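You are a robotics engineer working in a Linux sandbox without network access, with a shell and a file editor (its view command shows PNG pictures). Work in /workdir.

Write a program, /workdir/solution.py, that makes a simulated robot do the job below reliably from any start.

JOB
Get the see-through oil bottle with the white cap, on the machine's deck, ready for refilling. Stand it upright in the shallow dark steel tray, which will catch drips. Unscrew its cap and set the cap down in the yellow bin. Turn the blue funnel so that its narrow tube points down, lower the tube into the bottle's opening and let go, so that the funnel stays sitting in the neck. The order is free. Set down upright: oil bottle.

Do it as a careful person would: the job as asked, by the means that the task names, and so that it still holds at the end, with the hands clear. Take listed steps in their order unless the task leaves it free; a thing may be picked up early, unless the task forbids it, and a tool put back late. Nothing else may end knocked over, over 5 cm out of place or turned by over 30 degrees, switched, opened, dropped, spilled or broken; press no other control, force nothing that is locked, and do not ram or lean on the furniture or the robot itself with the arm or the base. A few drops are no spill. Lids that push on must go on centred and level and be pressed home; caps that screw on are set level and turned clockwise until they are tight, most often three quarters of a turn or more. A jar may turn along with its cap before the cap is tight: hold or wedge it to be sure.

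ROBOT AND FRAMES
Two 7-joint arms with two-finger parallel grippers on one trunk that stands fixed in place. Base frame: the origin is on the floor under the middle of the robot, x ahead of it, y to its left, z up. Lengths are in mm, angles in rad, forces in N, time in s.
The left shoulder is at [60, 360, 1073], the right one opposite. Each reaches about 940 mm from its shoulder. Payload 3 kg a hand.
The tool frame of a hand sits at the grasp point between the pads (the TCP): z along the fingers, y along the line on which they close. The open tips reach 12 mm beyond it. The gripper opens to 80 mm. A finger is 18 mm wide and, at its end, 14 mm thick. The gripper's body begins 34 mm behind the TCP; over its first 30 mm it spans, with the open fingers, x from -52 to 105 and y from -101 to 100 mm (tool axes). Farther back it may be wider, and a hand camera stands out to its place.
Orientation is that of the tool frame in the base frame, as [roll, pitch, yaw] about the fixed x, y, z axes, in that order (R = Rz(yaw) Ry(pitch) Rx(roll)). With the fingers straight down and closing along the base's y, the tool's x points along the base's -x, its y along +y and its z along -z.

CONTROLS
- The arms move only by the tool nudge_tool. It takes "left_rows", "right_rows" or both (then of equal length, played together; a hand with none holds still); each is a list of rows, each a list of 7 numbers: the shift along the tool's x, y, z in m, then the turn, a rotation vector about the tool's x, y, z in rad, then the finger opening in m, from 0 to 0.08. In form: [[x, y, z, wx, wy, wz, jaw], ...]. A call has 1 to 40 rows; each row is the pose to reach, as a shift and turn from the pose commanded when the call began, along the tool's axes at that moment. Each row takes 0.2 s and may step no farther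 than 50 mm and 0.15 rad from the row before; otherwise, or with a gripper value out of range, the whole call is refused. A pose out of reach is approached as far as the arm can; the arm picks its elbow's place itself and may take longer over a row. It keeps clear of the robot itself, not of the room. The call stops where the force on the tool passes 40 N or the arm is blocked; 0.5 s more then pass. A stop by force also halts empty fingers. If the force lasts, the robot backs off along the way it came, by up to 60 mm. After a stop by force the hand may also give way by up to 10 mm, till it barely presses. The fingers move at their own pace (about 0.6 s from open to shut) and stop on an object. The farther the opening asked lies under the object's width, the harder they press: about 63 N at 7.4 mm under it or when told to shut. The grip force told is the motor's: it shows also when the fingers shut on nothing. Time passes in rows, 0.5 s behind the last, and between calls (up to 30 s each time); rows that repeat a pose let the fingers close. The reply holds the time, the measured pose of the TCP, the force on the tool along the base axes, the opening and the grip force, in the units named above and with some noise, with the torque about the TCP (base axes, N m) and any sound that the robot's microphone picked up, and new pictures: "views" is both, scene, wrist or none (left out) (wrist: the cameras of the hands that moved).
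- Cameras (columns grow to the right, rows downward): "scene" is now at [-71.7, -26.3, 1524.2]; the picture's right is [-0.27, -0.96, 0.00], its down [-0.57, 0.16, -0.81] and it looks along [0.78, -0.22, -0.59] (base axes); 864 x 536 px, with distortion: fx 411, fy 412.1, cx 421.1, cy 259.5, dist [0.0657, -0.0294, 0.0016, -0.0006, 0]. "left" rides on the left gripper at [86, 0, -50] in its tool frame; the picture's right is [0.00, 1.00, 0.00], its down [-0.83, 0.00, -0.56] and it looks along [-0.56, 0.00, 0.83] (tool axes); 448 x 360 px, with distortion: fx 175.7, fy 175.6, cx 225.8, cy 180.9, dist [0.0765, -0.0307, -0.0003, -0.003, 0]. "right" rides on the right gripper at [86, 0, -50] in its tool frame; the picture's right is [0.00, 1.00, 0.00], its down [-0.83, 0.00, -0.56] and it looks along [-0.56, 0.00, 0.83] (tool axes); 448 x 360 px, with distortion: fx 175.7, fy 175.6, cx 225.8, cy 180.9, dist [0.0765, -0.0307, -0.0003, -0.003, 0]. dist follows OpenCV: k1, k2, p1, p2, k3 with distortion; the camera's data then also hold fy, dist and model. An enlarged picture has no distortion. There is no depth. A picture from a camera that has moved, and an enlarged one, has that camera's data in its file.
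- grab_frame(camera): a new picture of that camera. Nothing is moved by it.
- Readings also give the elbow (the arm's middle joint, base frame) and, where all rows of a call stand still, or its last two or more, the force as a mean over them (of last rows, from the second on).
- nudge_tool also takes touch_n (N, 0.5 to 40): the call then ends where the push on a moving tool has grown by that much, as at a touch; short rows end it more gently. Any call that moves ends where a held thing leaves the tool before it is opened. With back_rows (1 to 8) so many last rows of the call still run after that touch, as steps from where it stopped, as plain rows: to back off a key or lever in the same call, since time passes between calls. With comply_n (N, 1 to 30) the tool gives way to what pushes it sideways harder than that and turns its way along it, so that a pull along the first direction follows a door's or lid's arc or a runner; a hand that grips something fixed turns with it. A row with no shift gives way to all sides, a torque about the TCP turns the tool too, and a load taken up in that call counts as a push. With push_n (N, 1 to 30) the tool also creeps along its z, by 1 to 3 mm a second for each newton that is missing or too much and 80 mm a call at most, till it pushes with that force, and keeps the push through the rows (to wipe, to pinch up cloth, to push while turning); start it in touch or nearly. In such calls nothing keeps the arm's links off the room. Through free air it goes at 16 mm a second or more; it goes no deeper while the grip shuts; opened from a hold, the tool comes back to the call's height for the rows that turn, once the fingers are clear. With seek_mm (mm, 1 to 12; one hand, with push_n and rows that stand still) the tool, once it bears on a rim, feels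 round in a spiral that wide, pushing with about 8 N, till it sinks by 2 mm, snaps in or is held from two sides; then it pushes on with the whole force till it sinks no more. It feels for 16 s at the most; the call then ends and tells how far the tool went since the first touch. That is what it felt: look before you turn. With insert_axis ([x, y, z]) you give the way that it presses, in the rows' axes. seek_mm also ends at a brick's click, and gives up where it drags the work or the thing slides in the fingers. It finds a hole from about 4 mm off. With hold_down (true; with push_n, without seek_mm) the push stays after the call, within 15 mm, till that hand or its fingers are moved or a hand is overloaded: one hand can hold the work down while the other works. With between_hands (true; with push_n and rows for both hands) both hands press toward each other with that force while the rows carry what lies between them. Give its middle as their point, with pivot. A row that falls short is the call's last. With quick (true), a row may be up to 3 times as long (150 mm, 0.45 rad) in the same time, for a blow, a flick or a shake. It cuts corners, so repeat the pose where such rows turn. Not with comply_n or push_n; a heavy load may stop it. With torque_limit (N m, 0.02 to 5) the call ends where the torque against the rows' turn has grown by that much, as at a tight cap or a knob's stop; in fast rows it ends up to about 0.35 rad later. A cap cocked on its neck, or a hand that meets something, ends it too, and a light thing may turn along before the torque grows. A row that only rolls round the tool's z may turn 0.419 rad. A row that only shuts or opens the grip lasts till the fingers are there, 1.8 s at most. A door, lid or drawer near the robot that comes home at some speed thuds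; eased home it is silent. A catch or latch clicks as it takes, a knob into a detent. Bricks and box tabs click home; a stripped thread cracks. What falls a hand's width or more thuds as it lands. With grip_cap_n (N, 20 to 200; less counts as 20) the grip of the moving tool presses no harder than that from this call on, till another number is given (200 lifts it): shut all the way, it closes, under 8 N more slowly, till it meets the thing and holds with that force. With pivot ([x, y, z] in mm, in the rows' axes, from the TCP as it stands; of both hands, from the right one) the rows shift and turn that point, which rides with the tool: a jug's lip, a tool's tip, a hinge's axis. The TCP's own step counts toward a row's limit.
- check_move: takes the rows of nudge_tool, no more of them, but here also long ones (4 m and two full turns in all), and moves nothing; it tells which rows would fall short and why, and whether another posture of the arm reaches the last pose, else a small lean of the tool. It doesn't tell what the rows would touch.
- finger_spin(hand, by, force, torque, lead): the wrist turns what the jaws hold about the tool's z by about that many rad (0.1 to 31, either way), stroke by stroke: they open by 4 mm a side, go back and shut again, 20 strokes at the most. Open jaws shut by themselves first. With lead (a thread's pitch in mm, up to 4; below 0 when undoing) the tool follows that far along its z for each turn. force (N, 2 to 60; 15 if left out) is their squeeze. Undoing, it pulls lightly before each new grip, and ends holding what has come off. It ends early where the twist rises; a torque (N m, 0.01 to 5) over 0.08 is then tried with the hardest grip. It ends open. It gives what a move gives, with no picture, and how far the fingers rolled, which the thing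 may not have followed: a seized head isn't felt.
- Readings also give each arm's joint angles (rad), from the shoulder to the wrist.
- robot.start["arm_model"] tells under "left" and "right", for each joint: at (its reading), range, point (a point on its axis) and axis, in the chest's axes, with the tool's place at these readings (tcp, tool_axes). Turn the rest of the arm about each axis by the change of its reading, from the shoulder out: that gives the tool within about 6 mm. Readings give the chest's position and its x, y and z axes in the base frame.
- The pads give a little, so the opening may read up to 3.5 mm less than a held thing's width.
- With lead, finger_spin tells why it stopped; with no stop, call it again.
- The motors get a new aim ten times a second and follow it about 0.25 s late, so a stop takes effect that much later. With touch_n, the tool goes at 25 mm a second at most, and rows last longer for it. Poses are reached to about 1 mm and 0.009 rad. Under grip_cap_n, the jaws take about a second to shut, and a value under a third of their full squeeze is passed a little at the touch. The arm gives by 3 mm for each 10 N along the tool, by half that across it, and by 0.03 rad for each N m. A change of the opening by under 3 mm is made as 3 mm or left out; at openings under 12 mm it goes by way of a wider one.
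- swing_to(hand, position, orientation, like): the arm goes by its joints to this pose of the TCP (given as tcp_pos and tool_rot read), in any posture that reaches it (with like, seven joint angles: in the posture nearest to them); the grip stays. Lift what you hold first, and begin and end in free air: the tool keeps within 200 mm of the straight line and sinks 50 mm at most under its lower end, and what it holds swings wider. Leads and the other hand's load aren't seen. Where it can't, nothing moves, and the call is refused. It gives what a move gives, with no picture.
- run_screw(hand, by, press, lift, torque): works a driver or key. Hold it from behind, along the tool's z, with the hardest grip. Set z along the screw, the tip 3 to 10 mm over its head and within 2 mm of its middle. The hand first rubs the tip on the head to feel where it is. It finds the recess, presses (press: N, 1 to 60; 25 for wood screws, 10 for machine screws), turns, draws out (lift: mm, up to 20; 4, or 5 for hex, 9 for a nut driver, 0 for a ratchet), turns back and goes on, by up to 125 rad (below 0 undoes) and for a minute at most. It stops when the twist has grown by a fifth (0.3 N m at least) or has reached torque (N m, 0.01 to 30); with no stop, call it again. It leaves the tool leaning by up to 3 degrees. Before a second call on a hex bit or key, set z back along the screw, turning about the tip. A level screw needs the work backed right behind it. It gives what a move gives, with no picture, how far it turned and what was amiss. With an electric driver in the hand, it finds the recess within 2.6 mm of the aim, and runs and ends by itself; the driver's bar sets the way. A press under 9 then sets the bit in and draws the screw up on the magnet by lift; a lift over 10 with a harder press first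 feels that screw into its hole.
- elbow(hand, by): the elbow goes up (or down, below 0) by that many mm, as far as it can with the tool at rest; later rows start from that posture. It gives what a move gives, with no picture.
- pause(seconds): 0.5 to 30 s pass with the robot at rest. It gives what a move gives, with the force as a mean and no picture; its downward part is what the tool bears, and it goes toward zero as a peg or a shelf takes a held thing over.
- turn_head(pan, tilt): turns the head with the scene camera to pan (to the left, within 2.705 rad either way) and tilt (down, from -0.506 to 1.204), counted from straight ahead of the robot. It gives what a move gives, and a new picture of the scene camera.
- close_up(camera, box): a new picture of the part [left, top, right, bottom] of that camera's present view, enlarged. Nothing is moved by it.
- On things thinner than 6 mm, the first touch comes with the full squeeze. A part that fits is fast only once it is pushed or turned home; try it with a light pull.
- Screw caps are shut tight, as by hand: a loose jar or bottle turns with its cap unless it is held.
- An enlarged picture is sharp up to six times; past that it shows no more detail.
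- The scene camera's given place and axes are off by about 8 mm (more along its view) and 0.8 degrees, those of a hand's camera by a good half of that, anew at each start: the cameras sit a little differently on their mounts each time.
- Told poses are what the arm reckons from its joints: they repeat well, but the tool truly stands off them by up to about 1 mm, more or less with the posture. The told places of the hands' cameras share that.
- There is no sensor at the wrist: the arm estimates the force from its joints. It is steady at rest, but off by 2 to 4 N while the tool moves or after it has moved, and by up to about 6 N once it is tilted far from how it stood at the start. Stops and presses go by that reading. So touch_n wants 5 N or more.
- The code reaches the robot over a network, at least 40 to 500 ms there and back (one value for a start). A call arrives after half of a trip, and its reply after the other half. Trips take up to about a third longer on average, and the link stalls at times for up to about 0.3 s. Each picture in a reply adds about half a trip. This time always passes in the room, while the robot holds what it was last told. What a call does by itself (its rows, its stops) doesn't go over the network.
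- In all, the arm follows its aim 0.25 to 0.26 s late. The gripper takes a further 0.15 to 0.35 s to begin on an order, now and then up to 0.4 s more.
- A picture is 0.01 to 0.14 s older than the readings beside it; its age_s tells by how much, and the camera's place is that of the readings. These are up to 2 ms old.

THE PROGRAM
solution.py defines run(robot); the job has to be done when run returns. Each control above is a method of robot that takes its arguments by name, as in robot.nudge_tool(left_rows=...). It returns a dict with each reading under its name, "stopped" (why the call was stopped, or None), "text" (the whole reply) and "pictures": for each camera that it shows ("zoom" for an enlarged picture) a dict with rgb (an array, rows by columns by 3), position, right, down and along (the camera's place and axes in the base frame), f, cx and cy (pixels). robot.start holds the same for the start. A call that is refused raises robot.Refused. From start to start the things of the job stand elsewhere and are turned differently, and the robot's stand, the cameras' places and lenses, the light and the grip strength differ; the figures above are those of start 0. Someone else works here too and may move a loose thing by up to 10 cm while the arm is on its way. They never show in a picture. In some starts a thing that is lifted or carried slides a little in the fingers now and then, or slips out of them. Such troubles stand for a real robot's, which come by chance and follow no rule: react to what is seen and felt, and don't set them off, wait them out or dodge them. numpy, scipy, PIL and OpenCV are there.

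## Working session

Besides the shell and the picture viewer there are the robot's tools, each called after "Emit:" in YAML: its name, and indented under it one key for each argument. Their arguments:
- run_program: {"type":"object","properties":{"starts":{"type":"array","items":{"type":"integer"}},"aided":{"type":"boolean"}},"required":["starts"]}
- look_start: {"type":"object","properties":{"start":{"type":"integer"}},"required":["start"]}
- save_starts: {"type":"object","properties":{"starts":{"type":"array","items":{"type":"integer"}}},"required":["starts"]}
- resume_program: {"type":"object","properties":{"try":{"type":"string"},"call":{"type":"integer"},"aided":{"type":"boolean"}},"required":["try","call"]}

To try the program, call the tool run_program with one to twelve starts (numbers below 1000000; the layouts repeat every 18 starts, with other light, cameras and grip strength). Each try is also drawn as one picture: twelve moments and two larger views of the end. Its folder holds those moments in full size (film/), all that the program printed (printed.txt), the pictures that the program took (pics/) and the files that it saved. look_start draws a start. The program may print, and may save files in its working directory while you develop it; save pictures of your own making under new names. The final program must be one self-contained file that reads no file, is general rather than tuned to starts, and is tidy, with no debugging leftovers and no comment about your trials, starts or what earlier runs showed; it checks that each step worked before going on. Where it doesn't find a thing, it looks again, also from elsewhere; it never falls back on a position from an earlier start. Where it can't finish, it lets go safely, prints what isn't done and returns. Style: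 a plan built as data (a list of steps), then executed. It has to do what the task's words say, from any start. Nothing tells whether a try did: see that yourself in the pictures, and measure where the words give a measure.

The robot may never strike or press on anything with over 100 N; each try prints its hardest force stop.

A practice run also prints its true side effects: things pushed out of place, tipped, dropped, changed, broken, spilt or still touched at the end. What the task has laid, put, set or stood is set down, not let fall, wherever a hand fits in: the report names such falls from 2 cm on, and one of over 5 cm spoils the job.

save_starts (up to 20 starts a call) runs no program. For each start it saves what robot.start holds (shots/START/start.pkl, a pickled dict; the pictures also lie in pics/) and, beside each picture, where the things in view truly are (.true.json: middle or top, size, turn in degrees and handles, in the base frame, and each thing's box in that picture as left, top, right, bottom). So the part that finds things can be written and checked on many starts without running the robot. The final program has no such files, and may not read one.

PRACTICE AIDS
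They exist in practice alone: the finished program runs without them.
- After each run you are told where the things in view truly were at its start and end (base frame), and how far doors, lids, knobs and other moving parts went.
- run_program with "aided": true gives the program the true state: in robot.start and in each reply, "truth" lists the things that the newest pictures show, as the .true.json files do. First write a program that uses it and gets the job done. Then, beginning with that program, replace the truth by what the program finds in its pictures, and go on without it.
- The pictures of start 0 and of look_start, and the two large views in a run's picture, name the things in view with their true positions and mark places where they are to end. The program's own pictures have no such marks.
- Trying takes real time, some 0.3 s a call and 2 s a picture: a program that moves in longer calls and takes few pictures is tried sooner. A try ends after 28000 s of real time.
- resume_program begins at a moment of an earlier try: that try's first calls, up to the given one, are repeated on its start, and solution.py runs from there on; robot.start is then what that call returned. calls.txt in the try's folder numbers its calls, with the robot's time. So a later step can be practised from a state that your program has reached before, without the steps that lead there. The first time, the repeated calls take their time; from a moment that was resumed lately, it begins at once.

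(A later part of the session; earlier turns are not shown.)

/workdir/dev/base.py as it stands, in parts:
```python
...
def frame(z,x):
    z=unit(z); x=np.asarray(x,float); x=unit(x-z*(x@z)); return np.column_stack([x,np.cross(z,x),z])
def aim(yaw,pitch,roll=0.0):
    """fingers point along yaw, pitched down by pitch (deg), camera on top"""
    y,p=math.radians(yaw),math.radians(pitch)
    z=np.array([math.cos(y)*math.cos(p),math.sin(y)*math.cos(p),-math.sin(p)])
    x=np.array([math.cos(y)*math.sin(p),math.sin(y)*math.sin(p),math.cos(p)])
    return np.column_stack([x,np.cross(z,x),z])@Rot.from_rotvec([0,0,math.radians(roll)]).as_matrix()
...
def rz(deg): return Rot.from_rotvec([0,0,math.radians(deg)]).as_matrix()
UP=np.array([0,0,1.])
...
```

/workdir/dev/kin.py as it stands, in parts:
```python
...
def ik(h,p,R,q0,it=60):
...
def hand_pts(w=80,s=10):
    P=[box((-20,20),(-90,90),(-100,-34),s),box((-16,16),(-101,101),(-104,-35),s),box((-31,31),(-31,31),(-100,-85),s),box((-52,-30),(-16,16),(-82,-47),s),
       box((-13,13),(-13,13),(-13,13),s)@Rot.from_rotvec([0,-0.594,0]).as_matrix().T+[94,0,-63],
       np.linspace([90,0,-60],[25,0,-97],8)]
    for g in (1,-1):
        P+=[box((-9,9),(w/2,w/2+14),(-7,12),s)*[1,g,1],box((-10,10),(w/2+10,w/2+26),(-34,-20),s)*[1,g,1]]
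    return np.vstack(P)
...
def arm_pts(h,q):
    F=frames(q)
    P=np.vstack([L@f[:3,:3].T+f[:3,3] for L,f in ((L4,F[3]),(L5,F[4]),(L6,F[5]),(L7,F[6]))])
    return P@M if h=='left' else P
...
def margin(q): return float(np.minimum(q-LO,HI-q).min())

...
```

```bash
cd /workdir; cat > dev/k5.py <<'EOF'
from kin import *
from scipy.spatial import cKDTree
import itertools
AL=math.radians(35)
u=np.array([-1,0,-1])/2**.5; e1=np.array([1,0,-1])/2**.5; ey=np.array([0,1.,0])
HR=hand_pts(14,12); HL=hand_pts(24,12)
res=[]
meet=np.array([780,-100,1130.])
for az,pitch,roll in itertools.product((30,45,60),(0,15,30),(-135,-90,-45,0,45,90,135)):
    RR=aim(az,pitch,roll); a=RR@u
    if a[1]>-0.2: continue
    pr=meet+100*a
    qr=ik('right',pr,RR,[0.3,0.5,0,1.5,0,0.5,0],150)
    if qr is None or margin(qr)<0.3: continue
    RP=np.vstack([HR@RR.T+pr,arm_pts('right',qr)]); tree=cKDTree(RP)
    for beta in range(0,360,30):
        r=RR@(e1*math.cos(math.radians(beta))+ey*math.sin(math.radians(beta)))
        g=a*math.cos(AL)-r*math.sin(AL); pl=meet+56*r+12*g
        for fl in (1,-1):
            RL=frame(g,fl*np.cross(a,r))
            ql=ik('left',pl,RL,[0.3,0.5,0,1.5,0.3,1.0,0],150)
            if ql is None or margin(ql)<0.35: continue
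            LP=np.vstack([HL@RL.T+pl,arm_pts('left',ql)])
            cl=tree.query(LP)[0].min()
            # final pose
            out=[]
            for faz in (-60,-30,0):
                rf=-rz(faz)@[1,0,0]; af=-UP; gf=af*math.cos(AL)-rf*math.sin(AL); RF=frame(gf,fl*np.cross(af,rf))
                qf=ik('left',np.array([800,60,1190])+46*rf,RF,ql,150)
                out.append(None if qf is None else (round(margin(qf),2),round(float(np.abs(qf-ql).max()),2)))
            if cl>20 and any(out): print(az,pitch,roll,'mouth',-a,'b',beta,fl,'mR %.2f mL %.2f cl %.0f lowL %.0f lowR %.0f'%(margin(qr),margin(ql),cl,LP[:,2].min(),RP[:,2].min()),g,out)
EOF
cd dev; time python3 k5.py > k5.out; wc -l k5.out; awk 'NR%3==0' k5.out | head -90
```

```text
161 k5.out
30 15 -90 mouth [ 0.24  0.95 -0.18] b 30 1 mR 0.58 mL 1.10 cl 51 lowL 1086 lowR 1060 [ 0.21 -0.95 -0.22] [(1.19, 1.31), (1.23, 1.25), (1.34, 1.66)]
30 15 -90 mouth [ 0.24  0.95 -0.18] b 330 1 mR 0.58 mL 0.75 cl 51 lowL 977 lowR 1060 [ 0.34 -0.88  0.34] [(1.13, 1.69), (1.23, 2.0), (1.32, 2.29)]
30 15 -45 mouth [0.45 0.84 0.3 ] b 270 1 mR 0.39 mL 0.58 cl 66 lowL 994 lowR 1029 [-0.08 -0.99  0.15] [(1.24, 0.81), (1.23, 1.16), (1.33, 1.91)]
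30 15 -45 mouth [0.45 0.84 0.3 ] b 300 -1 mR 0.39 mL 1.07 cl 68 lowL 1059 lowR 1029 [ 0.09 -0.99 -0.1 ] [(1.25, 1.04), (0.79, 1.34), (0.0, 1.67)]
30 30 -135 mouth [ 0.06  0.61 -0.79] b 0 -1 mR 0.71 mL 0.38 cl 38 lowL 903 lowR 1155 [ 0.52 -0.5   0.69] [(1.26, 2.06), (0.71, 2.41), (0.0, 2.6)]
30 30 -135 mouth [ 0.06  0.61 -0.79] b 60 1 mR 0.71 mL 0.89 cl 68 lowL 1016 lowR 1155 [ 0.26 -0.9   0.36] [(1.12, 1.54), (1.23, 1.85), (1.33, 2.3)]
30 30 -90 mouth [ 0.18  0.92 -0.35] b 0 1 mR 0.72 mL 0.95 cl 38 lowL 1042 lowR 1095 [ 0.36 -0.93  0.09] [(1.18, 1.57), (1.23, 1.85), (1.34, 2.25)]
30 30 -90 mouth [ 0.18  0.92 -0.35] b 60 1 mR 0.72 mL 0.67 cl 68 lowL 1088 lowR 1095 [-0.11 -0.96 -0.24] [None, (1.23, 1.65), (1.33, 1.33)]
30 30 -90 mouth [ 0.18  0.92 -0.35] b 330 1 mR 0.72 mL 0.54 cl 51 lowL 982 lowR 1095 [ 0.42 -0.83  0.36] [(1.1, 1.84), (1.24, 2.16), (1.31, 2.5)]
30 30 -45 mouth [0.5  0.86 0.08] b 270 1 mR 0.70 mL 0.67 cl 66 lowL 974 lowR 1068 [-0.03 -0.96  0.29] [(1.19, 1.06), (1.23, 1.34), (1.33, 1.87)]
30 30 -45 mouth [0.5  0.86 0.08] b 300 -1 mR 0.70 mL 1.06 cl 68 lowL 1068 lowR 1068 [ 0.08 -1.    0.01] [(1.25, 1.13), (0.78, 1.44), (0.0, 1.76)]
45 0 -90 mouth [0. 1. 0.] b 0 -1 mR 0.85 mL 0.50 cl 38 lowL 1078 lowR 1029 [ 0.57 -0.82 -0.  ] [(1.26, 1.9), (0.77, 2.19), (0.01, 2.46)]
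45 0 -90 mouth [0. 1. 0.] b 60 1 mR 0.85 mL 1.11 cl 68 lowL 1110 lowR 1029 [ 0.29 -0.82 -0.5 ] [(1.2, 2.11), (1.23, 1.41), (1.34, 1.2)]
45 0 -90 mouth [0. 1. 0.] b 330 -1 mR 0.85 mL 0.49 cl 51 lowL 981 lowR 1029 [ 0.5  -0.82  0.29] [(1.26, 1.94), (0.76, 2.22), (0.07, 2.36)]
45 0 -45 mouth [0.15 0.85 0.5 ] b 270 -1 mR 0.70 mL 0.97 cl 66 lowL 995 lowR 997 [ 0.17 -0.99 -0.  ] [(1.26, 1.15), (0.77, 1.44), (0.06, 2.13)]
45 0 -45 mouth [0.15 0.85 0.5 ] b 330 1 mR 0.70 mL 0.71 cl 51 lowL 1060 lowR 997 [ 0.45 -0.77 -0.46] [(1.24, 0.84), (1.23, 0.74), (1.33, 1.07)]
45 0 0 mouth [0.5  0.5  0.71] b 240 -1 mR 0.54 mL 0.82 cl 67 lowL 1039 lowR 1007 [-0.2  -0.9  -0.38] [(1.25, 0.5), (0.8, 0.8), (0.0, 1.51)]
45 0 0 mouth [0.5  0.5  0.71] b 300 1 mR 0.54 mL 1.05 cl 68 lowL 1114 lowR 1007 [ 0.09 -0.62 -0.78] [(1.21, 1.17), (1.23, 0.48), (1.34, 0.73)]
45 15 -135 mouth [ 0.04  0.75 -0.67] b 60 -1 mR 0.89 mL 0.62 cl 68 lowL 1032 lowR 1126 [ 0.42 -0.86  0.29] [(1.26, 1.77), (0.76, 2.09), (0.0, 2.36)]
45 15 -90 mouth [-0.02  0.98 -0.18] b 0 1 mR 1.04 mL 0.51 cl 38 lowL 1026 lowR 1060 [ 0.58 -0.81  0.04] [(1.21, 2.08), (1.23, 2.32), (1.33, 2.62)]
45 15 -90 mouth [-0.02  0.98 -0.18] b 60 1 mR 1.04 mL 1.07 cl 68 lowL 1098 lowR 1060 [ 0.2  -0.9  -0.38] [(1.18, 2.15), (1.23, 1.46), (1.34, 1.37)]
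45 15 -45 mouth [0.22 0.93 0.3 ] b 0 1 mR 0.96 mL 1.12 cl 38 lowL 1117 lowR 1029 [ 0.25 -0.74 -0.63] [(1.21, 1.83), (1.23, 1.15), (1.34, 0.97)]
45 15 -45 mouth [0.22 0.93 0.3 ] b 300 1 mR 0.96 mL 0.63 cl 68 lowL 1013 lowR 1029 [ 0.35 -0.93 -0.1 ] [(1.23, 0.93), (1.23, 1.1), (1.34, 1.6)]
45 15 -45 mouth [0.22 0.93 0.3 ] b 330 -1 mR 0.96 mL 0.63 cl 51 lowL 1108 lowR 1029 [ 0.37 -0.85 -0.38] [(1.25, 0.89), (0.8, 1.17), (0.0, 1.52)]
45 15 0 mouth [0.61 0.61 0.5 ] b 270 1 mR 0.78 mL 0.95 cl 66 lowL 1052 lowR 1042 [-0.1  -0.91 -0.41] [(1.2, 0.51), (1.23, 0.77), (1.34, 1.17)]
45 30 -135 mouth [-0.1   0.61 -0.79] b 60 1 mR 1.00 mL 0.51 cl 68 lowL 1016 lowR 1155 [ 0.48 -0.8   0.36] [(1.12, 1.9), (1.23, 2.23), (1.33, 2.67)]
45 30 -90 mouth [-0.07  0.93 -0.35] b 0 1 mR 1.04 mL 0.43 cl 38 lowL 1042 lowR 1095 [ 0.59 -0.8   0.09] [(1.14, 2.02), (1.23, 2.32), (1.32, 2.68)]
45 30 -90 mouth [-0.07  0.93 -0.35] b 60 1 mR 1.04 mL 1.01 cl 68 lowL 1088 lowR 1095 [ 0.15 -0.96 -0.24] [(1.16, 2.22), (1.23, 1.52), (1.33, 1.53)]
45 30 -45 mouth [0.26 0.96 0.08] b 0 1 mR 1.03 mL 1.08 cl 38 lowL 1116 lowR 1068 [ 0.14 -0.84 -0.52] [(1.19, 1.85), (1.23, 1.16), (1.34, 1.16)]
45 30 -45 mouth [0.26 0.96 0.08] b 300 1 mR 1.03 mL 0.85 cl 68 lowL 1009 lowR 1068 [ 0.34 -0.94  0.01] [(1.24, 1.4), (1.23, 1.61), (1.33, 1.93)]
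45 30 -45 mouth [0.26 0.96 0.08] b 330 -1 mR 1.03 mL 0.53 cl 51 lowL 1109 lowR 1068 [ 0.31 -0.91 -0.28] [(1.25, 1.01), (0.8, 1.3), (0.0, 1.64)]
45 30 0 mouth [0.68 0.68 0.26] b 270 1 mR 0.79 mL 0.89 cl 66 lowL 1031 lowR 1083 [-0.15 -0.97 -0.21] [(1.18, 0.67), (1.23, 0.94), (1.34, 1.35)]
60 0 -135 mouth [-0.08  0.86 -0.5 ] b 0 -1 mR 1.05 mL 0.40 cl 38 lowL 878 lowR 1092 [ 0.52 -0.5   0.7 ] [(1.26, 2.08), (0.73, 2.36), None]
60 0 -90 mouth [-0.26  0.97  0.  ] b 30 -1 mR 1.12 mL 0.56 cl 51 lowL 1109 lowR 1029 [ 0.69 -0.66 -0.29] [(1.26, 1.46), (0.77, 1.73), (0.03, 1.97)]
60 0 -90 mouth [-0.26  0.97  0.  ] b 270 -1 mR 1.12 mL 0.55 cl 66 lowL 879 lowR 1029 [ 0.21 -0.79  0.57] [(1.26, 1.68), (0.77, 2.35), None]
60 0 -45 mouth [-0.08  0.86  0.5 ] b 240 -1 mR 1.12 mL 0.84 cl 67 lowL 972 lowR 997 [ 0.14 -0.99  0.09] [(1.26, 1.18), (0.78, 1.87), (0.15, 2.49)]
60 0 -45 mouth [-0.08  0.86  0.5 ] b 330 1 mR 1.12 mL 0.48 cl 51 lowL 1060 lowR 997 [ 0.63 -0.63 -0.46] [(1.01, 1.3), (1.24, 0.79), (1.33, 0.85)]
60 0 0 mouth [0.35 0.61 0.71] b 210 -1 mR 0.95 mL 0.70 cl 71 lowL 1004 lowR 1007 [-0.22 -0.95 -0.23] [(1.25, 0.62), (0.79, 1.11), (0.0, 1.89)]
60 0 0 mouth [0.35 0.61 0.71] b 270 1 mR 0.95 mL 1.12 cl 66 lowL 1075 lowR 1007 [ 0.21 -0.79 -0.58] [(1.23, 0.6), (1.23, 0.62), (1.34, 0.99)]
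60 15 -135 mouth [-0.16  0.73 -0.67] b 90 1 mR 1.24 mL 0.81 cl 66 lowL 1054 lowR 1126 [ 0.43 -0.89  0.15] [(1.15, 1.67), (1.23, 1.97), (1.34, 2.4)]
60 15 -90 mouth [-0.27  0.95 -0.18] b 60 1 mR 1.25 mL 0.96 cl 68 lowL 1098 lowR 1060 [ 0.43 -0.82 -0.38] [(1.2, 2.22), (1.23, 1.53), (1.34, 1.42)]
60 15 -90 mouth [-0.27  0.95 -0.18] b 300 -1 mR 1.25 mL 0.36 cl 68 lowL 893 lowR 1060 [ 0.56 -0.59  0.58] [(1.26, 2.13), None, None]
60 15 -45 mouth [-0.03  0.95  0.3 ] b 210 -1 mR 1.28 mL 0.36 cl 71 lowL 955 lowR 1029 [-0.13 -0.95  0.28] [(1.26, 1.21), (0.77, 1.9), None]
60 15 -45 mouth [-0.03  0.95  0.3 ] b 300 -1 mR 1.28 mL 0.60 cl 68 lowL 1059 lowR 1029 [ 0.58 -0.81 -0.1 ] [(1.26, 1.81), (0.78, 2.07), (0.08, 2.24)]
60 15 0 mouth [0.43 0.75 0.5 ] b 210 1 mR 1.11 mL 0.47 cl 71 lowL 988 lowR 1042 [-0.23 -0.97  0.02] [(1.25, 0.79), (1.23, 1.19), (1.33, 1.94)]
60 15 0 mouth [0.43 0.75 0.5 ] b 240 -1 mR 1.11 mL 1.00 cl 67 lowL 1033 lowR 1042 [ 0.   -0.99 -0.16] [(1.25, 0.87), (0.79, 1.18), (0.0, 1.62)]
60 15 0 mouth [0.43 0.75 0.5 ] b 300 1 mR 1.11 mL 1.12 cl 68 lowL 1102 lowR 1042 [ 0.15 -0.74 -0.66] [(1.21, 1.33), (1.23, 0.64), (1.34, 0.93)]
60 30 -90 mouth [-0.31  0.88 -0.35] b 30 1 mR 1.30 mL 0.68 cl 51 lowL 1084 lowR 1095 [ 0.64 -0.76 -0.13] [(1.23, 1.91), (1.23, 2.15), (1.34, 2.51)]
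60 30 -90 mouth [-0.31  0.88 -0.35] b 90 -1 mR 1.30 mL 0.65 cl 66 lowL 1067 lowR 1095 [ 0.11 -0.97 -0.21] [(1.26, 3.26), None, None]
60 30 -45 mouth [-0.    1.    0.08] b 30 1 mR 1.32 mL 0.59 cl 51 lowL 1121 lowR 1068 [ 0.08 -0.77 -0.63] [(1.17, 2.7), (1.23, 2.01), None]
60 30 -45 mouth [-0.    1.    0.08] b 300 -1 mR 1.32 mL 0.49 cl 68 lowL 1068 lowR 1068 [ 0.57 -0.82  0.01] [(1.26, 1.92), (0.77, 2.19), (0.03, 2.43)]
60 30 0 mouth [0.48 0.84 0.26] b 210 -1 mR 0.79 mL 0.57 cl 71 lowL 965 lowR 1083 [-0.21 -0.94  0.27] [(1.26, 0.94), (0.76, 1.26), (0.0, 1.98)]
60 30 0 mouth [0.48 0.84 0.26] b 270 1 mR 0.79 mL 1.02 cl 66 lowL 1031 lowR 1083 [ 0.1  -0.97 -0.21] [(1.2, 0.89), (1.23, 1.14), (1.34, 1.54)]
real	0m49.617s
user	0m49.317s
sys	0m0.384s
```

```bash
cd /workdir; ls -la . dev runs; cat dev/base.py; cat dev/kin.py
```

```text
.:
total 36
drwxr-xr-x  7 agent agent 4096 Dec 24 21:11 .
drwxr-xr-x 22 root  root  4096 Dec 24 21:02 ..
drwxr-xr-x  2 agent agent 4096 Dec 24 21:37 dev
drwxr-xr-x  2 agent agent 4096 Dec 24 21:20 pics
drwxr-xr-x  8 agent agent 4096 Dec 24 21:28 runs
drwxr-xr-x 20 agent agent 4096 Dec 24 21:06 shots
-rw-r--r--  1 agent agent 5650 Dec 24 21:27 solution.py
drwxr-xr-x  3 agent agent 4096 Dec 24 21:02 start0

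dev:
total 88
drwxr-xr-x 2 agent agent  4096 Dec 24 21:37 .
drwxr-xr-x 7 agent agent  4096 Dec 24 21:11 ..
-rw-r--r-- 1 agent agent  4816 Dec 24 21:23 base.py
-rw-r--r-- 1 agent agent   926 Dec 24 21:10 e1.py
-rw-r--r-- 1 agent agent   850 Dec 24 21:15 e2.py
-rw-r--r-- 1 agent agent  1363 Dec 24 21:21 e3.py
-rw-r--r-- 1 agent agent  1144 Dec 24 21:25 e4.py
-rw-r--r-- 1 agent agent   834 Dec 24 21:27 e5.py
-rw-r--r-- 1 agent agent   777 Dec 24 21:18 k2.py
-rw-r--r-- 1 agent agent  2646 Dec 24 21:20 k3.py
-rw-r--r-- 1 agent agent  1505 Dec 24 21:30 k4.py
-rw-r--r-- 1 agent agent 23168 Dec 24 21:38 k5.out
-rw-r--r-- 1 agent agent  1594 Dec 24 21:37 k5.py
-rw-r--r-- 1 agent agent  3500 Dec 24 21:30 kin.py
-rw-r--r-- 1 agent agent  1616 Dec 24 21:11 meas.py
-rw-r--r-- 1 agent agent   410 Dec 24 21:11 mont.py

runs:
total 32
drwxr-xr-x 8 agent agent 4096 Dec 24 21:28 .
drwxr-xr-x 7 agent agent 4096 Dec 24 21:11 ..
drwxr-xr-x 4 agent agent 4096 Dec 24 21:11 002_start0
drwxr-xr-x 4 agent agent 4096 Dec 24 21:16 003_start0
drwxr-xr-x 4 agent agent 4096 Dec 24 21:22 004_start0
drwxr-xr-x 4 agent agent 4096 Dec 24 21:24 005_start0
drwxr-xr-x 4 agent agent 4096 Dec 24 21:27 006_start0
drwxr-xr-x 4 agent agent 4096 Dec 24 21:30 007_start0
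import math, pickle
import numpy as np
import cv2
from scipy.spatial.transform import Rotation as Rot

def unit(v):
    v=np.asarray(v,float); return v/np.linalg.norm(v)
def frame(z,x):
    z=unit(z); x=np.asarray(x,float); x=unit(x-z*(x@z)); return np.column_stack([x,np.cross(z,x),z])
def aim(yaw,pitch,roll=0.0):
    """fingers point along yaw, pitched down by pitch (deg), camera on top"""
    y,p=math.radians(yaw),math.radians(pitch)
    z=np.array([math.cos(y)*math.cos(p),math.sin(y)*math.cos(p),-math.sin(p)])
    x=np.array([math.cos(y)*math.sin(p),math.sin(y)*math.sin(p),math.cos(p)])
    return np.column_stack([x,np.cross(z,x),z])@Rot.from_rotvec([0,0,math.radians(roll)]).as_matrix()
def project(pic,P):
    P=np.atleast_2d(P)-pic['position']
    d=P@pic['along']; x=P@pic['right']/d; y=P@pic['down']/d
    if pic.get('dist') is not None:
        k1,k2,p1,p2,k3=pic['dist']; r=x*x+y*y; g=1+k1*r+k2*r*r+k3*r**3
        x,y=x*g+2*p1*x*y+p2*(r+2*x*x),y*g+p1*(r+2*y*y)+2*p2*x*y
    return np.column_stack([pic['cx']+pic['f']*x,pic['cy']+pic.get('fy',pic['f'])*y])

def rz(deg): return Rot.from_rotvec([0,0,math.radians(deg)]).as_matrix()
UP=np.array([0,0,1.])
class Dev:
    def __init__(s,robot):
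        s.r=robot; s.last=robot.start; s.n=0
        s.jaw={h:(80. if robot.start[h+'_grasp_force']<3 else 0.) for h in ('left','right')}
        for h in s.jaw:
            if s.jaw[h]: s.jaw[h]=min(80.,robot.start[h+'_gripper_width'])
        s.truth={}
        s.note(robot.start); s.cmd={h:s.pose(h) for h in s.jaw}
    def note(s,rep):
        if 'left_tcp_pos' in rep: s.last=rep
        for t in rep.get('truth',[]) or []: s.truth[t['name']]=t
        return rep
    def pose(s,h):
        return np.array(s.last[h+'_tcp_pos'],float),Rot.from_euler('xyz',s.last[h+'_tool_rot']).as_matrix()
    def show(s,h,tag=''):
        l=s.last; p,R=s.pose(h); c,C=s.cmd[h]
        print(tag,h[0],'t',l['clock'],l[h+'_tcp_pos'],'err',(p-c).round(1),Rot.from_matrix(R@C.T).as_rotvec().round(3),'F',l[h+'_contact_force'],'T',l[h+'_wrist_torque'],'w',l[h+'_gripper_width'],l[h+'_grasp_force'],'q',np.round(l[h+'_joint angles'],2).tolist())
        extra=[x for x in l['text'].split('\n') if not x.startswith(('left_','right_','clock','chest','head pan','left joints allow','right joints allow'))]
        if extra: print('    >>',extra)
    def path(s,h,way,step=35,turn=0.12):
        p0,R0=s.cmd[h]; out=[]
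        for p,R in way:
            p=p0 if p is None else np.asarray(p,float); R=R0 if R is None else R
            w=Rot.from_matrix(R0.T@R).as_rotvec()
            n=max(1,math.ceil(np.linalg.norm(p-p0)/step),math.ceil(np.linalg.norm(w)/turn))
            out+=[(p0+(p-p0)*k/n,R0@Rot.from_rotvec(w*k/n).as_matrix()) for k in range(1,n+1)]
            p0,R0=p,R
        return out
    def play(s,h,poses,tag='move',**kw):
        while poses:
            part,poses=poses[:40],poses[40:]
            p0,R0=s.cmd[h]
            rows=[[*map(float,R0.T@(p-p0)/1000),*map(float,Rot.from_matrix(R0.T@R).as_rotvec()),s.jaw[h]/1000] for p,R in part]
            rep=s.note(s.r.nudge_tool(**{h+'_rows':rows},**kw)); s.cmd[h]=part[-1]; s.show(h,tag)
            if rep['stopped'] or np.linalg.norm(s.pose(h)[0]-s.cmd[h][0])>5:
                s.cmd[h]=s.pose(h); print('   RESYNC',rep['stopped']); break
        return rep
    def move(s,h,p=None,R=None,jaw=None,step=35,turn=0.12,hold=0,tag='move',**kw):
        if jaw is not None: s.jaw[h]=jaw
        P=s.path(h,[(p,R)],step,turn)
        return s.play(h,P+[P[-1]]*hold,tag,**kw)
    def swing(s,h,p,R,like=None):
        kw={} if like is None else {'like':[float(v) for v in like]}
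        s.note(s.r.swing_to(hand=h,position=[float(v) for v in p],orientation=[float(v) for v in Rot.from_matrix(R).as_euler('xyz')],**kw))
        s.cmd[h]=(np.asarray(p,float),R); s.show(h,'swing')
        if np.linalg.norm(s.pose(h)[0]-s.cmd[h][0])>3: s.cmd[h]=s.pose(h)
    def keep(s,pic,name):
        s.n+=1
        pickle.dump({'pic':pic,'last':{k:v for k,v in s.last.items() if k!='pictures'},'truth':s.truth},open(f'v{s.n:02d}_{name}.pkl','wb'))
        cv2.imwrite(f'v{s.n:02d}_{name}.png',pic['rgb'][:,:,::-1])
        return pic
    def grab(s,cam,name=''):
        rep=s.note(s.r.grab_frame(camera=cam)); return s.keep(rep['pictures'][cam],cam+name)
    def zoom(s,cam,pic,P,rad,name=''):
        c=project(pic,P)[0]; r=rad*pic['f']/((np.asarray(P)-pic['position'])@pic['along'])
        H,W=pic['rgb'].shape[:2]
        box=[int(max(0,c[0]-r)),int(max(0,c[1]-r)),int(min(W,c[0]+r)),int(min(H,c[1]+r))]
        rep=s.note(s.r.close_up(camera=cam,box=box)); z=rep['pictures']['zoom']
        return s.keep(z,cam+'_zoom'+name)
    def tell(s,*names):
        for n in names:
            t=s.truth.get(n); print('   truth',n,t and (t['centre'],t['yaw'],t['tilt']))
import sys; sys.path.insert(0,'/workdir/dev')
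from base import *
np.set_printoptions(precision=2,suppress=True,linewidth=160)
LO=np.array([-2.86234,-1.72788,-2.86234,0.10472,-2.86234,-0.57596,-3.64774]); HI=np.array([2.86234,1.72788,2.86234,3.03687,2.86234,3.12414,2.07694])
DH=[(0,0,0),(0,0,-1),(0,316,1),(82.5,0,1),(-82.5,384,-1),(0,0,1),(88,0,1)]
M=np.diag([1.,-1,1])
def frames(q):
    "right arm link frames"
    th=[q[0],q[1],q[2],-q[3],q[4],math.pi-q[5],q[6]+math.pi/4]
    T=np.eye(4); T[:3,3]=[60,-360,1073]; out=[]
    for (a,d,s),t in zip(DH,th):
        ca,sa=(1,0) if s==0 else (0,s); c,n=math.cos(t),math.sin(t)
        T=T@np.array([[c,-n,0,a],[n*ca,c*ca,-sa,-d*sa],[n*sa,c*sa,ca,d*ca],[0,0,0,1]]); out.append(T)
    E=np.eye(4); E[:3,:3]=Rot.from_rotvec([0,0,3*math.pi/4]).as_matrix(); E[2,3]=207
    out.append(T@E); return out
def fk(h,q):
    T=frames(q)[-1]
    if h=='right': return T[:3,3],T[:3,:3]
    return M@T[:3,3],M@T[:3,:3]@M
SG=np.array([1,1,1,-1,1,-1,1.])
def ik(h,p,R,q0,it=60):
    p=np.asarray(p,float)
    if h=='left': p,R=M@p,M@R@M
    q=np.array(q0,float)
    for _ in range(it):
        F=frames(q); T=F[-1]
        e=np.r_[(p-T[:3,3])/300,Rot.from_matrix(R@T[:3,:3].T).as_rotvec()]
        if np.abs(e).max()<3e-4: return q
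        J=np.array([np.r_[np.cross(f[:3,2],T[:3,3]-f[:3,3])/300,f[:3,2]]*s for f,s in zip(F,SG)]).T
        dq=J.T@np.linalg.solve(J@J.T+1e-3*np.eye(6),e)
        q=np.clip(q+dq*min(1,0.4/np.abs(dq).max()),LO,HI)
    return None
def box(x,y,z,s=10):
    g=[np.linspace(a,b,max(2,int(math.ceil((b-a)/s))+1)) for a,b in (x,y,z)]
    P=np.array(np.meshgrid(*g,indexing='ij')).reshape(3,-1).T
    on=sum(np.isclose(P[:,i],g[i][0])|np.isclose(P[:,i],g[i][-1]) for i in range(3))>0
    return P[on]
def cyl(c,ax,r,a,b,s=15):
    ax=unit(ax); F=frame(ax,[0.3,0.5,0.81]); t=np.linspace(0,2*math.pi,int(2*math.pi*r/s),endpoint=False)
    return np.array([np.asarray(c)+F@[r*math.cos(u),r*math.sin(u),w] for u in t for w in np.linspace(a,b,int((b-a)/s)+2)])
def hand_pts(w=80,s=10):
    P=[box((-20,20),(-90,90),(-100,-34),s),box((-16,16),(-101,101),(-104,-35),s),box((-31,31),(-31,31),(-100,-85),s),box((-52,-30),(-16,16),(-82,-47),s),
       box((-13,13),(-13,13),(-13,13),s)@Rot.from_rotvec([0,-0.594,0]).as_matrix().T+[94,0,-63],
       np.linspace([90,0,-60],[25,0,-97],8)]
    for g in (1,-1):
        P+=[box((-9,9),(w/2,w/2+14),(-7,12),s)*[1,g,1],box((-10,10),(w/2+10,w/2+26),(-34,-20),s)*[1,g,1]]
    return np.vstack(P)
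L5=np.vstack([cyl([0,0,0],[0,0,1],56,-265,-170),cyl([0,30,0],[0,0,1],50,-170,-110),cyl([0,85,0],[0,0,1],42,-130,20),cyl([0,0,0],[0,1,0],50,30,125)])
L6=np.vstack([cyl([0,0,0],[0,0,1],48,-44,56),cyl([88,0,0],[0,1,0],44,-51,82)])
L7=np.vstack([cyl([0,0,0],[0,0,1],44,52,107),box((20,80),(20,80),(70,95),20)[:,:]])
L7=L7[np.hypot(L7[:,0],L7[:,1])<90]
L4=cyl([0,0,0],[0,0,1],62,-60,110)
def arm_pts(h,q):
    F=frames(q)
    P=np.vstack([L@f[:3,:3].T+f[:3,3] for L,f in ((L4,F[3]),(L5,F[4]),(L6,F[5]),(L7,F[6]))])
    return P@M if h=='left' else P
def solutions(h,p,R,n=60,seed=0):
    rng=np.random.default_rng(seed); out=[]
    for _ in range(n):
        q=ik(h,p,R,LO+(HI-LO)*rng.random(7))
        if q is not None: out.append(q)
    return out
def margin(q): return float(np.minimum(q-LO,HI-q).min())

import json
def truth(i):
    seen={}
    for c in ['scene','left','right']:
        for t in json.load(open(f'/workdir/shots/{i}/pics/000_{c}.true.json'))['things']: seen.setdefault(t['name'],t)
    return seen
```

```bash
cd /workdir; for f in dev/e*.py; do echo "#### $f"; cat $f; done; cat dev/meas.py dev/mont.py; cat dev/k4.py; cat dev/k5.py
```

```text
#### dev/e1.py
def run(robot):
    d=Dev(robot)
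    print(robot.start.get('truth'))
    T=dict(d.truth)
    d.move('left',[480,480,1250],aim(0,90,180))
    d.move('right',[480,-520,1250],aim(0,90,180))
    rep=d.note(robot.turn_head(pan=-0.12,tilt=0.55)); print(rep['text'])
    pic=d.keep(rep['pictures']['scene'],'scene')
    for n,r in (('lube oil bottle',120),('funnel',90),('yellow regrind bin',150),('purge tray',200)):
        d.zoom('scene',pic,T[n]['centre'],r,n.split()[-1])
    rep=robot.swing_to(hand='right',position=[640,-200,1020],orientation=list(Rot.from_matrix(aim(10,10)).as_euler('xyz')))
    d.note(rep); print(rep['text'])
    pic=d.grab('right')
    d.zoom('right',pic,T['lube oil bottle']['centre'],120,'bottle')
    d.zoom('right',pic,T['lube oil bottle cap']['centre'],45,'cap')
    d.zoom('right',pic,T['funnel']['centre'],90,'funnel')
    pic=d.grab('scene')
    d.zoom('scene',pic,d.pose('right')[0],200,'hand')
#### dev/e2.py
def run(robot):
    d=Dev(robot)
    d.move('left',[480,480,1250],aim(0,90,180))
    d.move('right',[600,-250,1250],aim(0,45,180))
    rep=d.note(robot.turn_head(pan=-0.12,tilt=0.45))
    pic=d.keep(rep['pictures']['scene'],'scene')
    pic=d.grab('right')
    for j in (80,40,0):
        d.move('right',jaw=j,hold=4)
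        pic=d.grab('right')
        rep=d.note(robot.close_up(camera='right',box=[124,200,324,360])); d.keep(rep['pictures']['zoom'],'fz%d'%j)
    d.move('right',jaw=40,hold=4)
    # side views of the hand for the head camera
    for k,(R,p) in enumerate([(aim(90,30,90),[560,-60,1200]),(aim(90,30,180),[560,-60,1200]),(aim(0,90,180),[560,-100,1250]),(aim(90,90,180),[560,-100,1250])]):
        d.move('right',p,R)
        pic=d.grab('scene')
        P,R=d.pose('right')
        d.zoom('scene',pic,P-40*R[:,2]+20*R[:,0],110,'hand')
#### dev/e3.py
B,C,F,TR,BIN='lube oil bottle','lube oil bottle cap','funnel','purge tray','yellow regrind bin'
def run(robot):
    d=Dev(robot)
    d.note(robot.turn_head(pan=-0.05,tilt=0.55))
    d.move('left',[620,330,1150],aim(0,90,180))
    b=np.array(d.truth[B]['centre']); cap=np.array([b[0],b[1],1058.])
    az=math.degrees(math.atan2(b[1]+360,b[0]-60)); R=aim(az,45,180)
    d.move('right',cap-110*R[:,2],R,jaw=70)
    d.grab('right')
    d.move('right',cap-2*R[:,2],step=20)
    d.move('right',jaw=0,hold=3)
    d.grab('right')
    d.move('right',d.cmd['right'][0]+[0,0,135],step=20)
    spot=np.array([845,55,1058.+4])
    R2=aim(30,45,180)
    d.move('right',spot-2*R2[:,2]+[0,0,130],R2,step=25)
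    d.move('right',spot-2*R2[:,2]+[0,0,12],step=25,hold=2)
    d.move('right',spot-2*R2[:,2]+[0,0,-8],step=2,touch_n=5)
    pic=d.grab('scene'); d.tell(B,C)
    d.move('right',jaw=48,hold=2)
    pic=d.grab('scene'); d.tell(B,C)
    b=np.array(d.truth[B]['centre'])
    RL=aim(-70,3); pl=np.array([b[0],b[1],953.])-5*RL[:,2]
    d.move('left',[700,300,1100],aim(-70,60,90))
    d.move('left',pl-110*RL[:,2]+[0,0,30],RL)
    d.grab('left')
    d.move('left',pl-70*RL[:,2])
    d.grab('left')
    d.move('left',pl,step=10,hold=1)
    d.move('left',jaw=0,hold=3)
    d.grab('left')
    pic=d.grab('scene'); d.tell(B,C)
    d.zoom('scene',pic,cap*[0,0,1]+[b[0],b[1],-50],160)
#### dev/e4.py
B,C,F,TR,BIN='lube oil bottle','lube oil bottle cap','funnel','purge tray','yellow regrind bin'
def run(robot):
    d=Dev(robot)
    d.jaw['right']=48
    cap=np.array([843,54,1062.])
    def at(az,dz=0):
        R=aim(az,45,180); return cap-2*R[:,2]+[0,0,dz],R
    az=30
    for k in range(10):
        a0,a1=10,65
        d.jaw['right']=46
        d.play('right',[at(a) for a in np.linspace(az,a0,9)[1:]],'back')
        d.move('right',jaw=0,hold=1,tag='shut')
        if k==0:
            for a in (13,16,20,25,30,35):
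                d.play('right',[at(a)]*2,'turn %d'%a)
            a0=35
        d.play('right',[at(a) for a in np.linspace(a0,a1,9)[1:]],'turn')
        az=a1
        d.move('right',d.cmd['right'][0]+[0,0,3],hold=1,tag='pull')
        d.note(robot.grab_frame(camera='right')); d.tell(B,C)
        if d.last['right_contact_force'][2]>-3:
            d.move('right',d.cmd['right'][0]+[0,0,20],step=2,touch_n=8,tag='pull')
            if not d.last['stopped']: break
        d.play('right',[at(az)]*1,'relax')
        d.move('right',jaw=46,hold=1,tag='open')
    d.grab('right'); d.grab('left'); d.grab('scene'); d.tell(B,C)
#### dev/e5.py
B,C,F,TR,BIN='lube oil bottle','lube oil bottle cap','funnel','purge tray','yellow regrind bin'
def run(robot):
    d=Dev(robot)
    d.show('left')
    d.move('right',d.cmd['right'][0]+[0,0,25])
    d.move('right',[760,-150,1130],aim(30,45,180))
    pic=d.grab('right')
    p,R=d.pose('right'); d.zoom('right',pic,p,40)
    pic=d.grab('left')
    d.move('left',d.cmd['left'][0]-[0,0,15],step=2,touch_n=6)
    d.move('left',jaw=80,hold=1)
    p,R=d.cmd['left']; d.move('left',p-90*R[:,2],step=15)
    pic=d.grab('left'); d.zoom('left',pic,[843,53,1050],40)
    d.move('left',d.cmd['left'][0]+[-40,60,120],aim(-70,40))
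    pic=d.grab('scene'); d.zoom('scene',pic,[843,53,1040],60); d.tell(B,C)
    d.move('right',[820,-480,1040],aim(-9,75,180))
    d.grab('right')
    d.move('right',jaw=60,hold=3)
    pic=d.grab('scene'); d.tell(B,C)
import sys; sys.path.insert(0,'dev')
from base import *
def ray(pic,u,v):
    K=np.array([[pic['f'],0,pic['cx']],[0,pic.get('fy',pic['f']),pic['cy']],[0,0,1]])
    x,y=cv2.undistortPoints(np.array([[[u,v]]],float),K,np.array(pic.get('dist',np.zeros(5)),float))[0,0]
    return pic['along']+x*pic['right']+y*pic['down']
def onz(pic,u,v,z):
    d=ray(pic,u,v); return pic['position']+d*(z-pic['position'][2])/d[2]
def onx(pic,u,v,x):
    d=ray(pic,u,v); return pic['position']+d*(x-pic['position'][0])/d[0]
if __name__=='__main__':
    L=lambda n: pickle.load(open('runs/002_start0/'+n+'.pkl','rb'))['pic']
    t=L('v05_scene_zoomtray'); f=L('v03_scene_zoomfunnel'); b=L('v02_scene_zoombottle'); bn=L('v04_scene_zoombin')
    np.set_printoptions(precision=1,suppress=True)
    print('tray corners',[onz(t,u-864,v-538,900) for u,v in [(1052,918),(1110,761),(1497,736),(1503,884)]])
    print('deck edge',onz(t,0,1040-538,860),onz(t,863,975-538,860))
    print('riser foot',onz(t,0,731-538,860),onz(t,863,678-538,860))
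    print('bin',[onz(bn,u,v-538,960) for u,v in [(238,797),(313,668),(685,743),(648,893)]])
    # funnel profile: plane through the axis
    tip=onz(f,1276-864,180,985); print('tip',tip)
    for name,pts in dict(tip=[(1258,180),(1295,180)],root=[(1255,320),(1307,320)],rim=[(1118,483),(1456,478)]).items():
        print(name,[onx(f,u-864,v,tip[0]) for u,v in pts])
    c=onz(b,455,111,1061); print('cap',c)
    for name,pts in dict(cap=[(415,111),(497,111)],capb=[(415,146),(495,146)],neck=[(420,180),(488,180)],sh=[(367,295),(531,300)]).items():
        print(name,[onx(b,u,v,c[0]) for u,v in pts])
import sys
from PIL import Image
out=sys.argv[1]; cols=int(sys.argv[2]); fs=sys.argv[3:]
ims=[Image.open(f).convert('RGB') for f in fs]
w=max(i.width for i in ims); h=max(i.height for i in ims)
rows=(len(ims)+cols-1)//cols
m=Image.new('RGB',(w*cols,h*rows))
for k,i in enumerate(ims): m.paste(i,((k%cols)*w,(k//cols)*h))
if m.width>2000: m=m.resize((2000,int(m.height*2000/m.width)),Image.LANCZOS)
m.save(out)
from kin import *
import time
H=hand_pts(46,8); H=H[H[:,2]>-100]
u=np.array([-1,0,-1])/2**.5; c=np.array([3,0,7.])
CAP=np.vstack([cyl(c,u,17,-8,8,6)])
P=np.vstack([H,CAP]); print(len(P))
S=np.array([60,-360,1073.])
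def stretch(p,R):
    F=p-207*R[:,2]-S; a=F@R[:,2]; rho=np.sqrt(np.maximum((F*F).sum(-1)-a*a,0)); return np.hypot(a,rho-88)
for MG in (4,7):
  for i in range(18):
    t=truth(i)['yellow regrind bin']; C=np.array(t['centre'][:2]); Q=rz(t['yaw'])
    best=(1e9,); t0=time.time()
    gx,gy=np.meshgrid(np.arange(-72,73,6),np.arange(-48,49,6)); G=np.c_[gx.ravel(),gy.ravel()].astype(np.float32)
    for yaw in range(0,360,12):
      for th in (-30,-22,-14,0,14,22,30):
        for ph in (-20,-10,0,10,20,30):
            Rl=rz(yaw)@np.diag([-1.,1,-1])@Rot.from_euler('yx',[ph,th],degrees=True).as_matrix()
            R=Q@Rl
            W=np.c_[G@Q[:2,:2].T+C,np.full(len(G),910.)]
            ok=stretch(W,R)<712
            if not ok.any(): continue
            L=(P@Rl.T).astype(np.float32); L=L[L[:,2]<85]
            g=G[ok]
            e=np.maximum(np.abs(g[:,0,None]+L[:,0])-100,np.abs(g[:,1,None]+L[:,1])-80)
            top=np.where((e>-7-MG)&(e<MG),960+3,866)
            z=(top-L[:,2]).max(1); low=z+(CAP@Rl.T)[:,2].min()-863
            k=low.argmin()
            if low[k]<best[0]: best=(low[k],yaw,th,ph,g[k],z[k],math.degrees(math.atan2(R[1,0],R[0,0])))
    print(MG,i,t['centre'][:2],t['yaw'],'D %.0f'%np.hypot(*(C-S[:2])),'fall %.0f'%best[0],best[1:],'%.1fs'%(time.time()-t0))
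from kin import *
from scipy.spatial import cKDTree
import itertools
AL=math.radians(35)
u=np.array([-1,0,-1])/2**.5; e1=np.array([1,0,-1])/2**.5; ey=np.array([0,1.,0])
HR=hand_pts(14,12); HL=hand_pts(24,12)
res=[]
meet=np.array([780,-100,1130.])
for az,pitch,roll in itertools.product((30,45,60),(0,15,30),(-135,-90,-45,0,45,90,135)):
    RR=aim(az,pitch,roll); a=RR@u
    if a[1]>-0.2: continue
    pr=meet+100*a
    qr=ik('right',pr,RR,[0.3,0.5,0,1.5,0,0.5,0],150)
    if qr is None or margin(qr)<0.3: continue
    RP=np.vstack([HR@RR.T+pr,arm_pts('right',qr)]); tree=cKDTree(RP)
    for beta in range(0,360,30):
        r=RR@(e1*math.cos(math.radians(beta))+ey*math.sin(math.radians(beta)))
        g=a*math.cos(AL)-r*math.sin(AL); pl=meet+56*r+12*g
        for fl in (1,-1):
            RL=frame(g,fl*np.cross(a,r))
            ql=ik('left',pl,RL,[0.3,0.5,0,1.5,0.3,1.0,0],150)
            if ql is None or margin(ql)<0.35: continue
            LP=np.vstack([HL@RL.T+pl,arm_pts('left',ql)])
            cl=tree.query(LP)[0].min()
            # final pose
            out=[]
            for faz in (-60,-30,0):
                rf=-rz(faz)@[1,0,0]; af=-UP; gf=af*math.cos(AL)-rf*math.sin(AL); RF=frame(gf,fl*np.cross(af,rf))
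                qf=ik('left',np.array([800,60,1190])+46*rf,RF,ql,150)
                out.append(None if qf is None else (round(margin(qf),2),round(float(np.abs(qf-ql).max()),2)))
            if cl>20 and any(out): print(az,pitch,roll,'mouth',-a,'b',beta,fl,'mR %.2f mL %.2f cl %.0f lowL %.0f lowR %.0f'%(margin(qr),margin(ql),cl,LP[:,2].min(),RP[:,2].min()),g,out)
```

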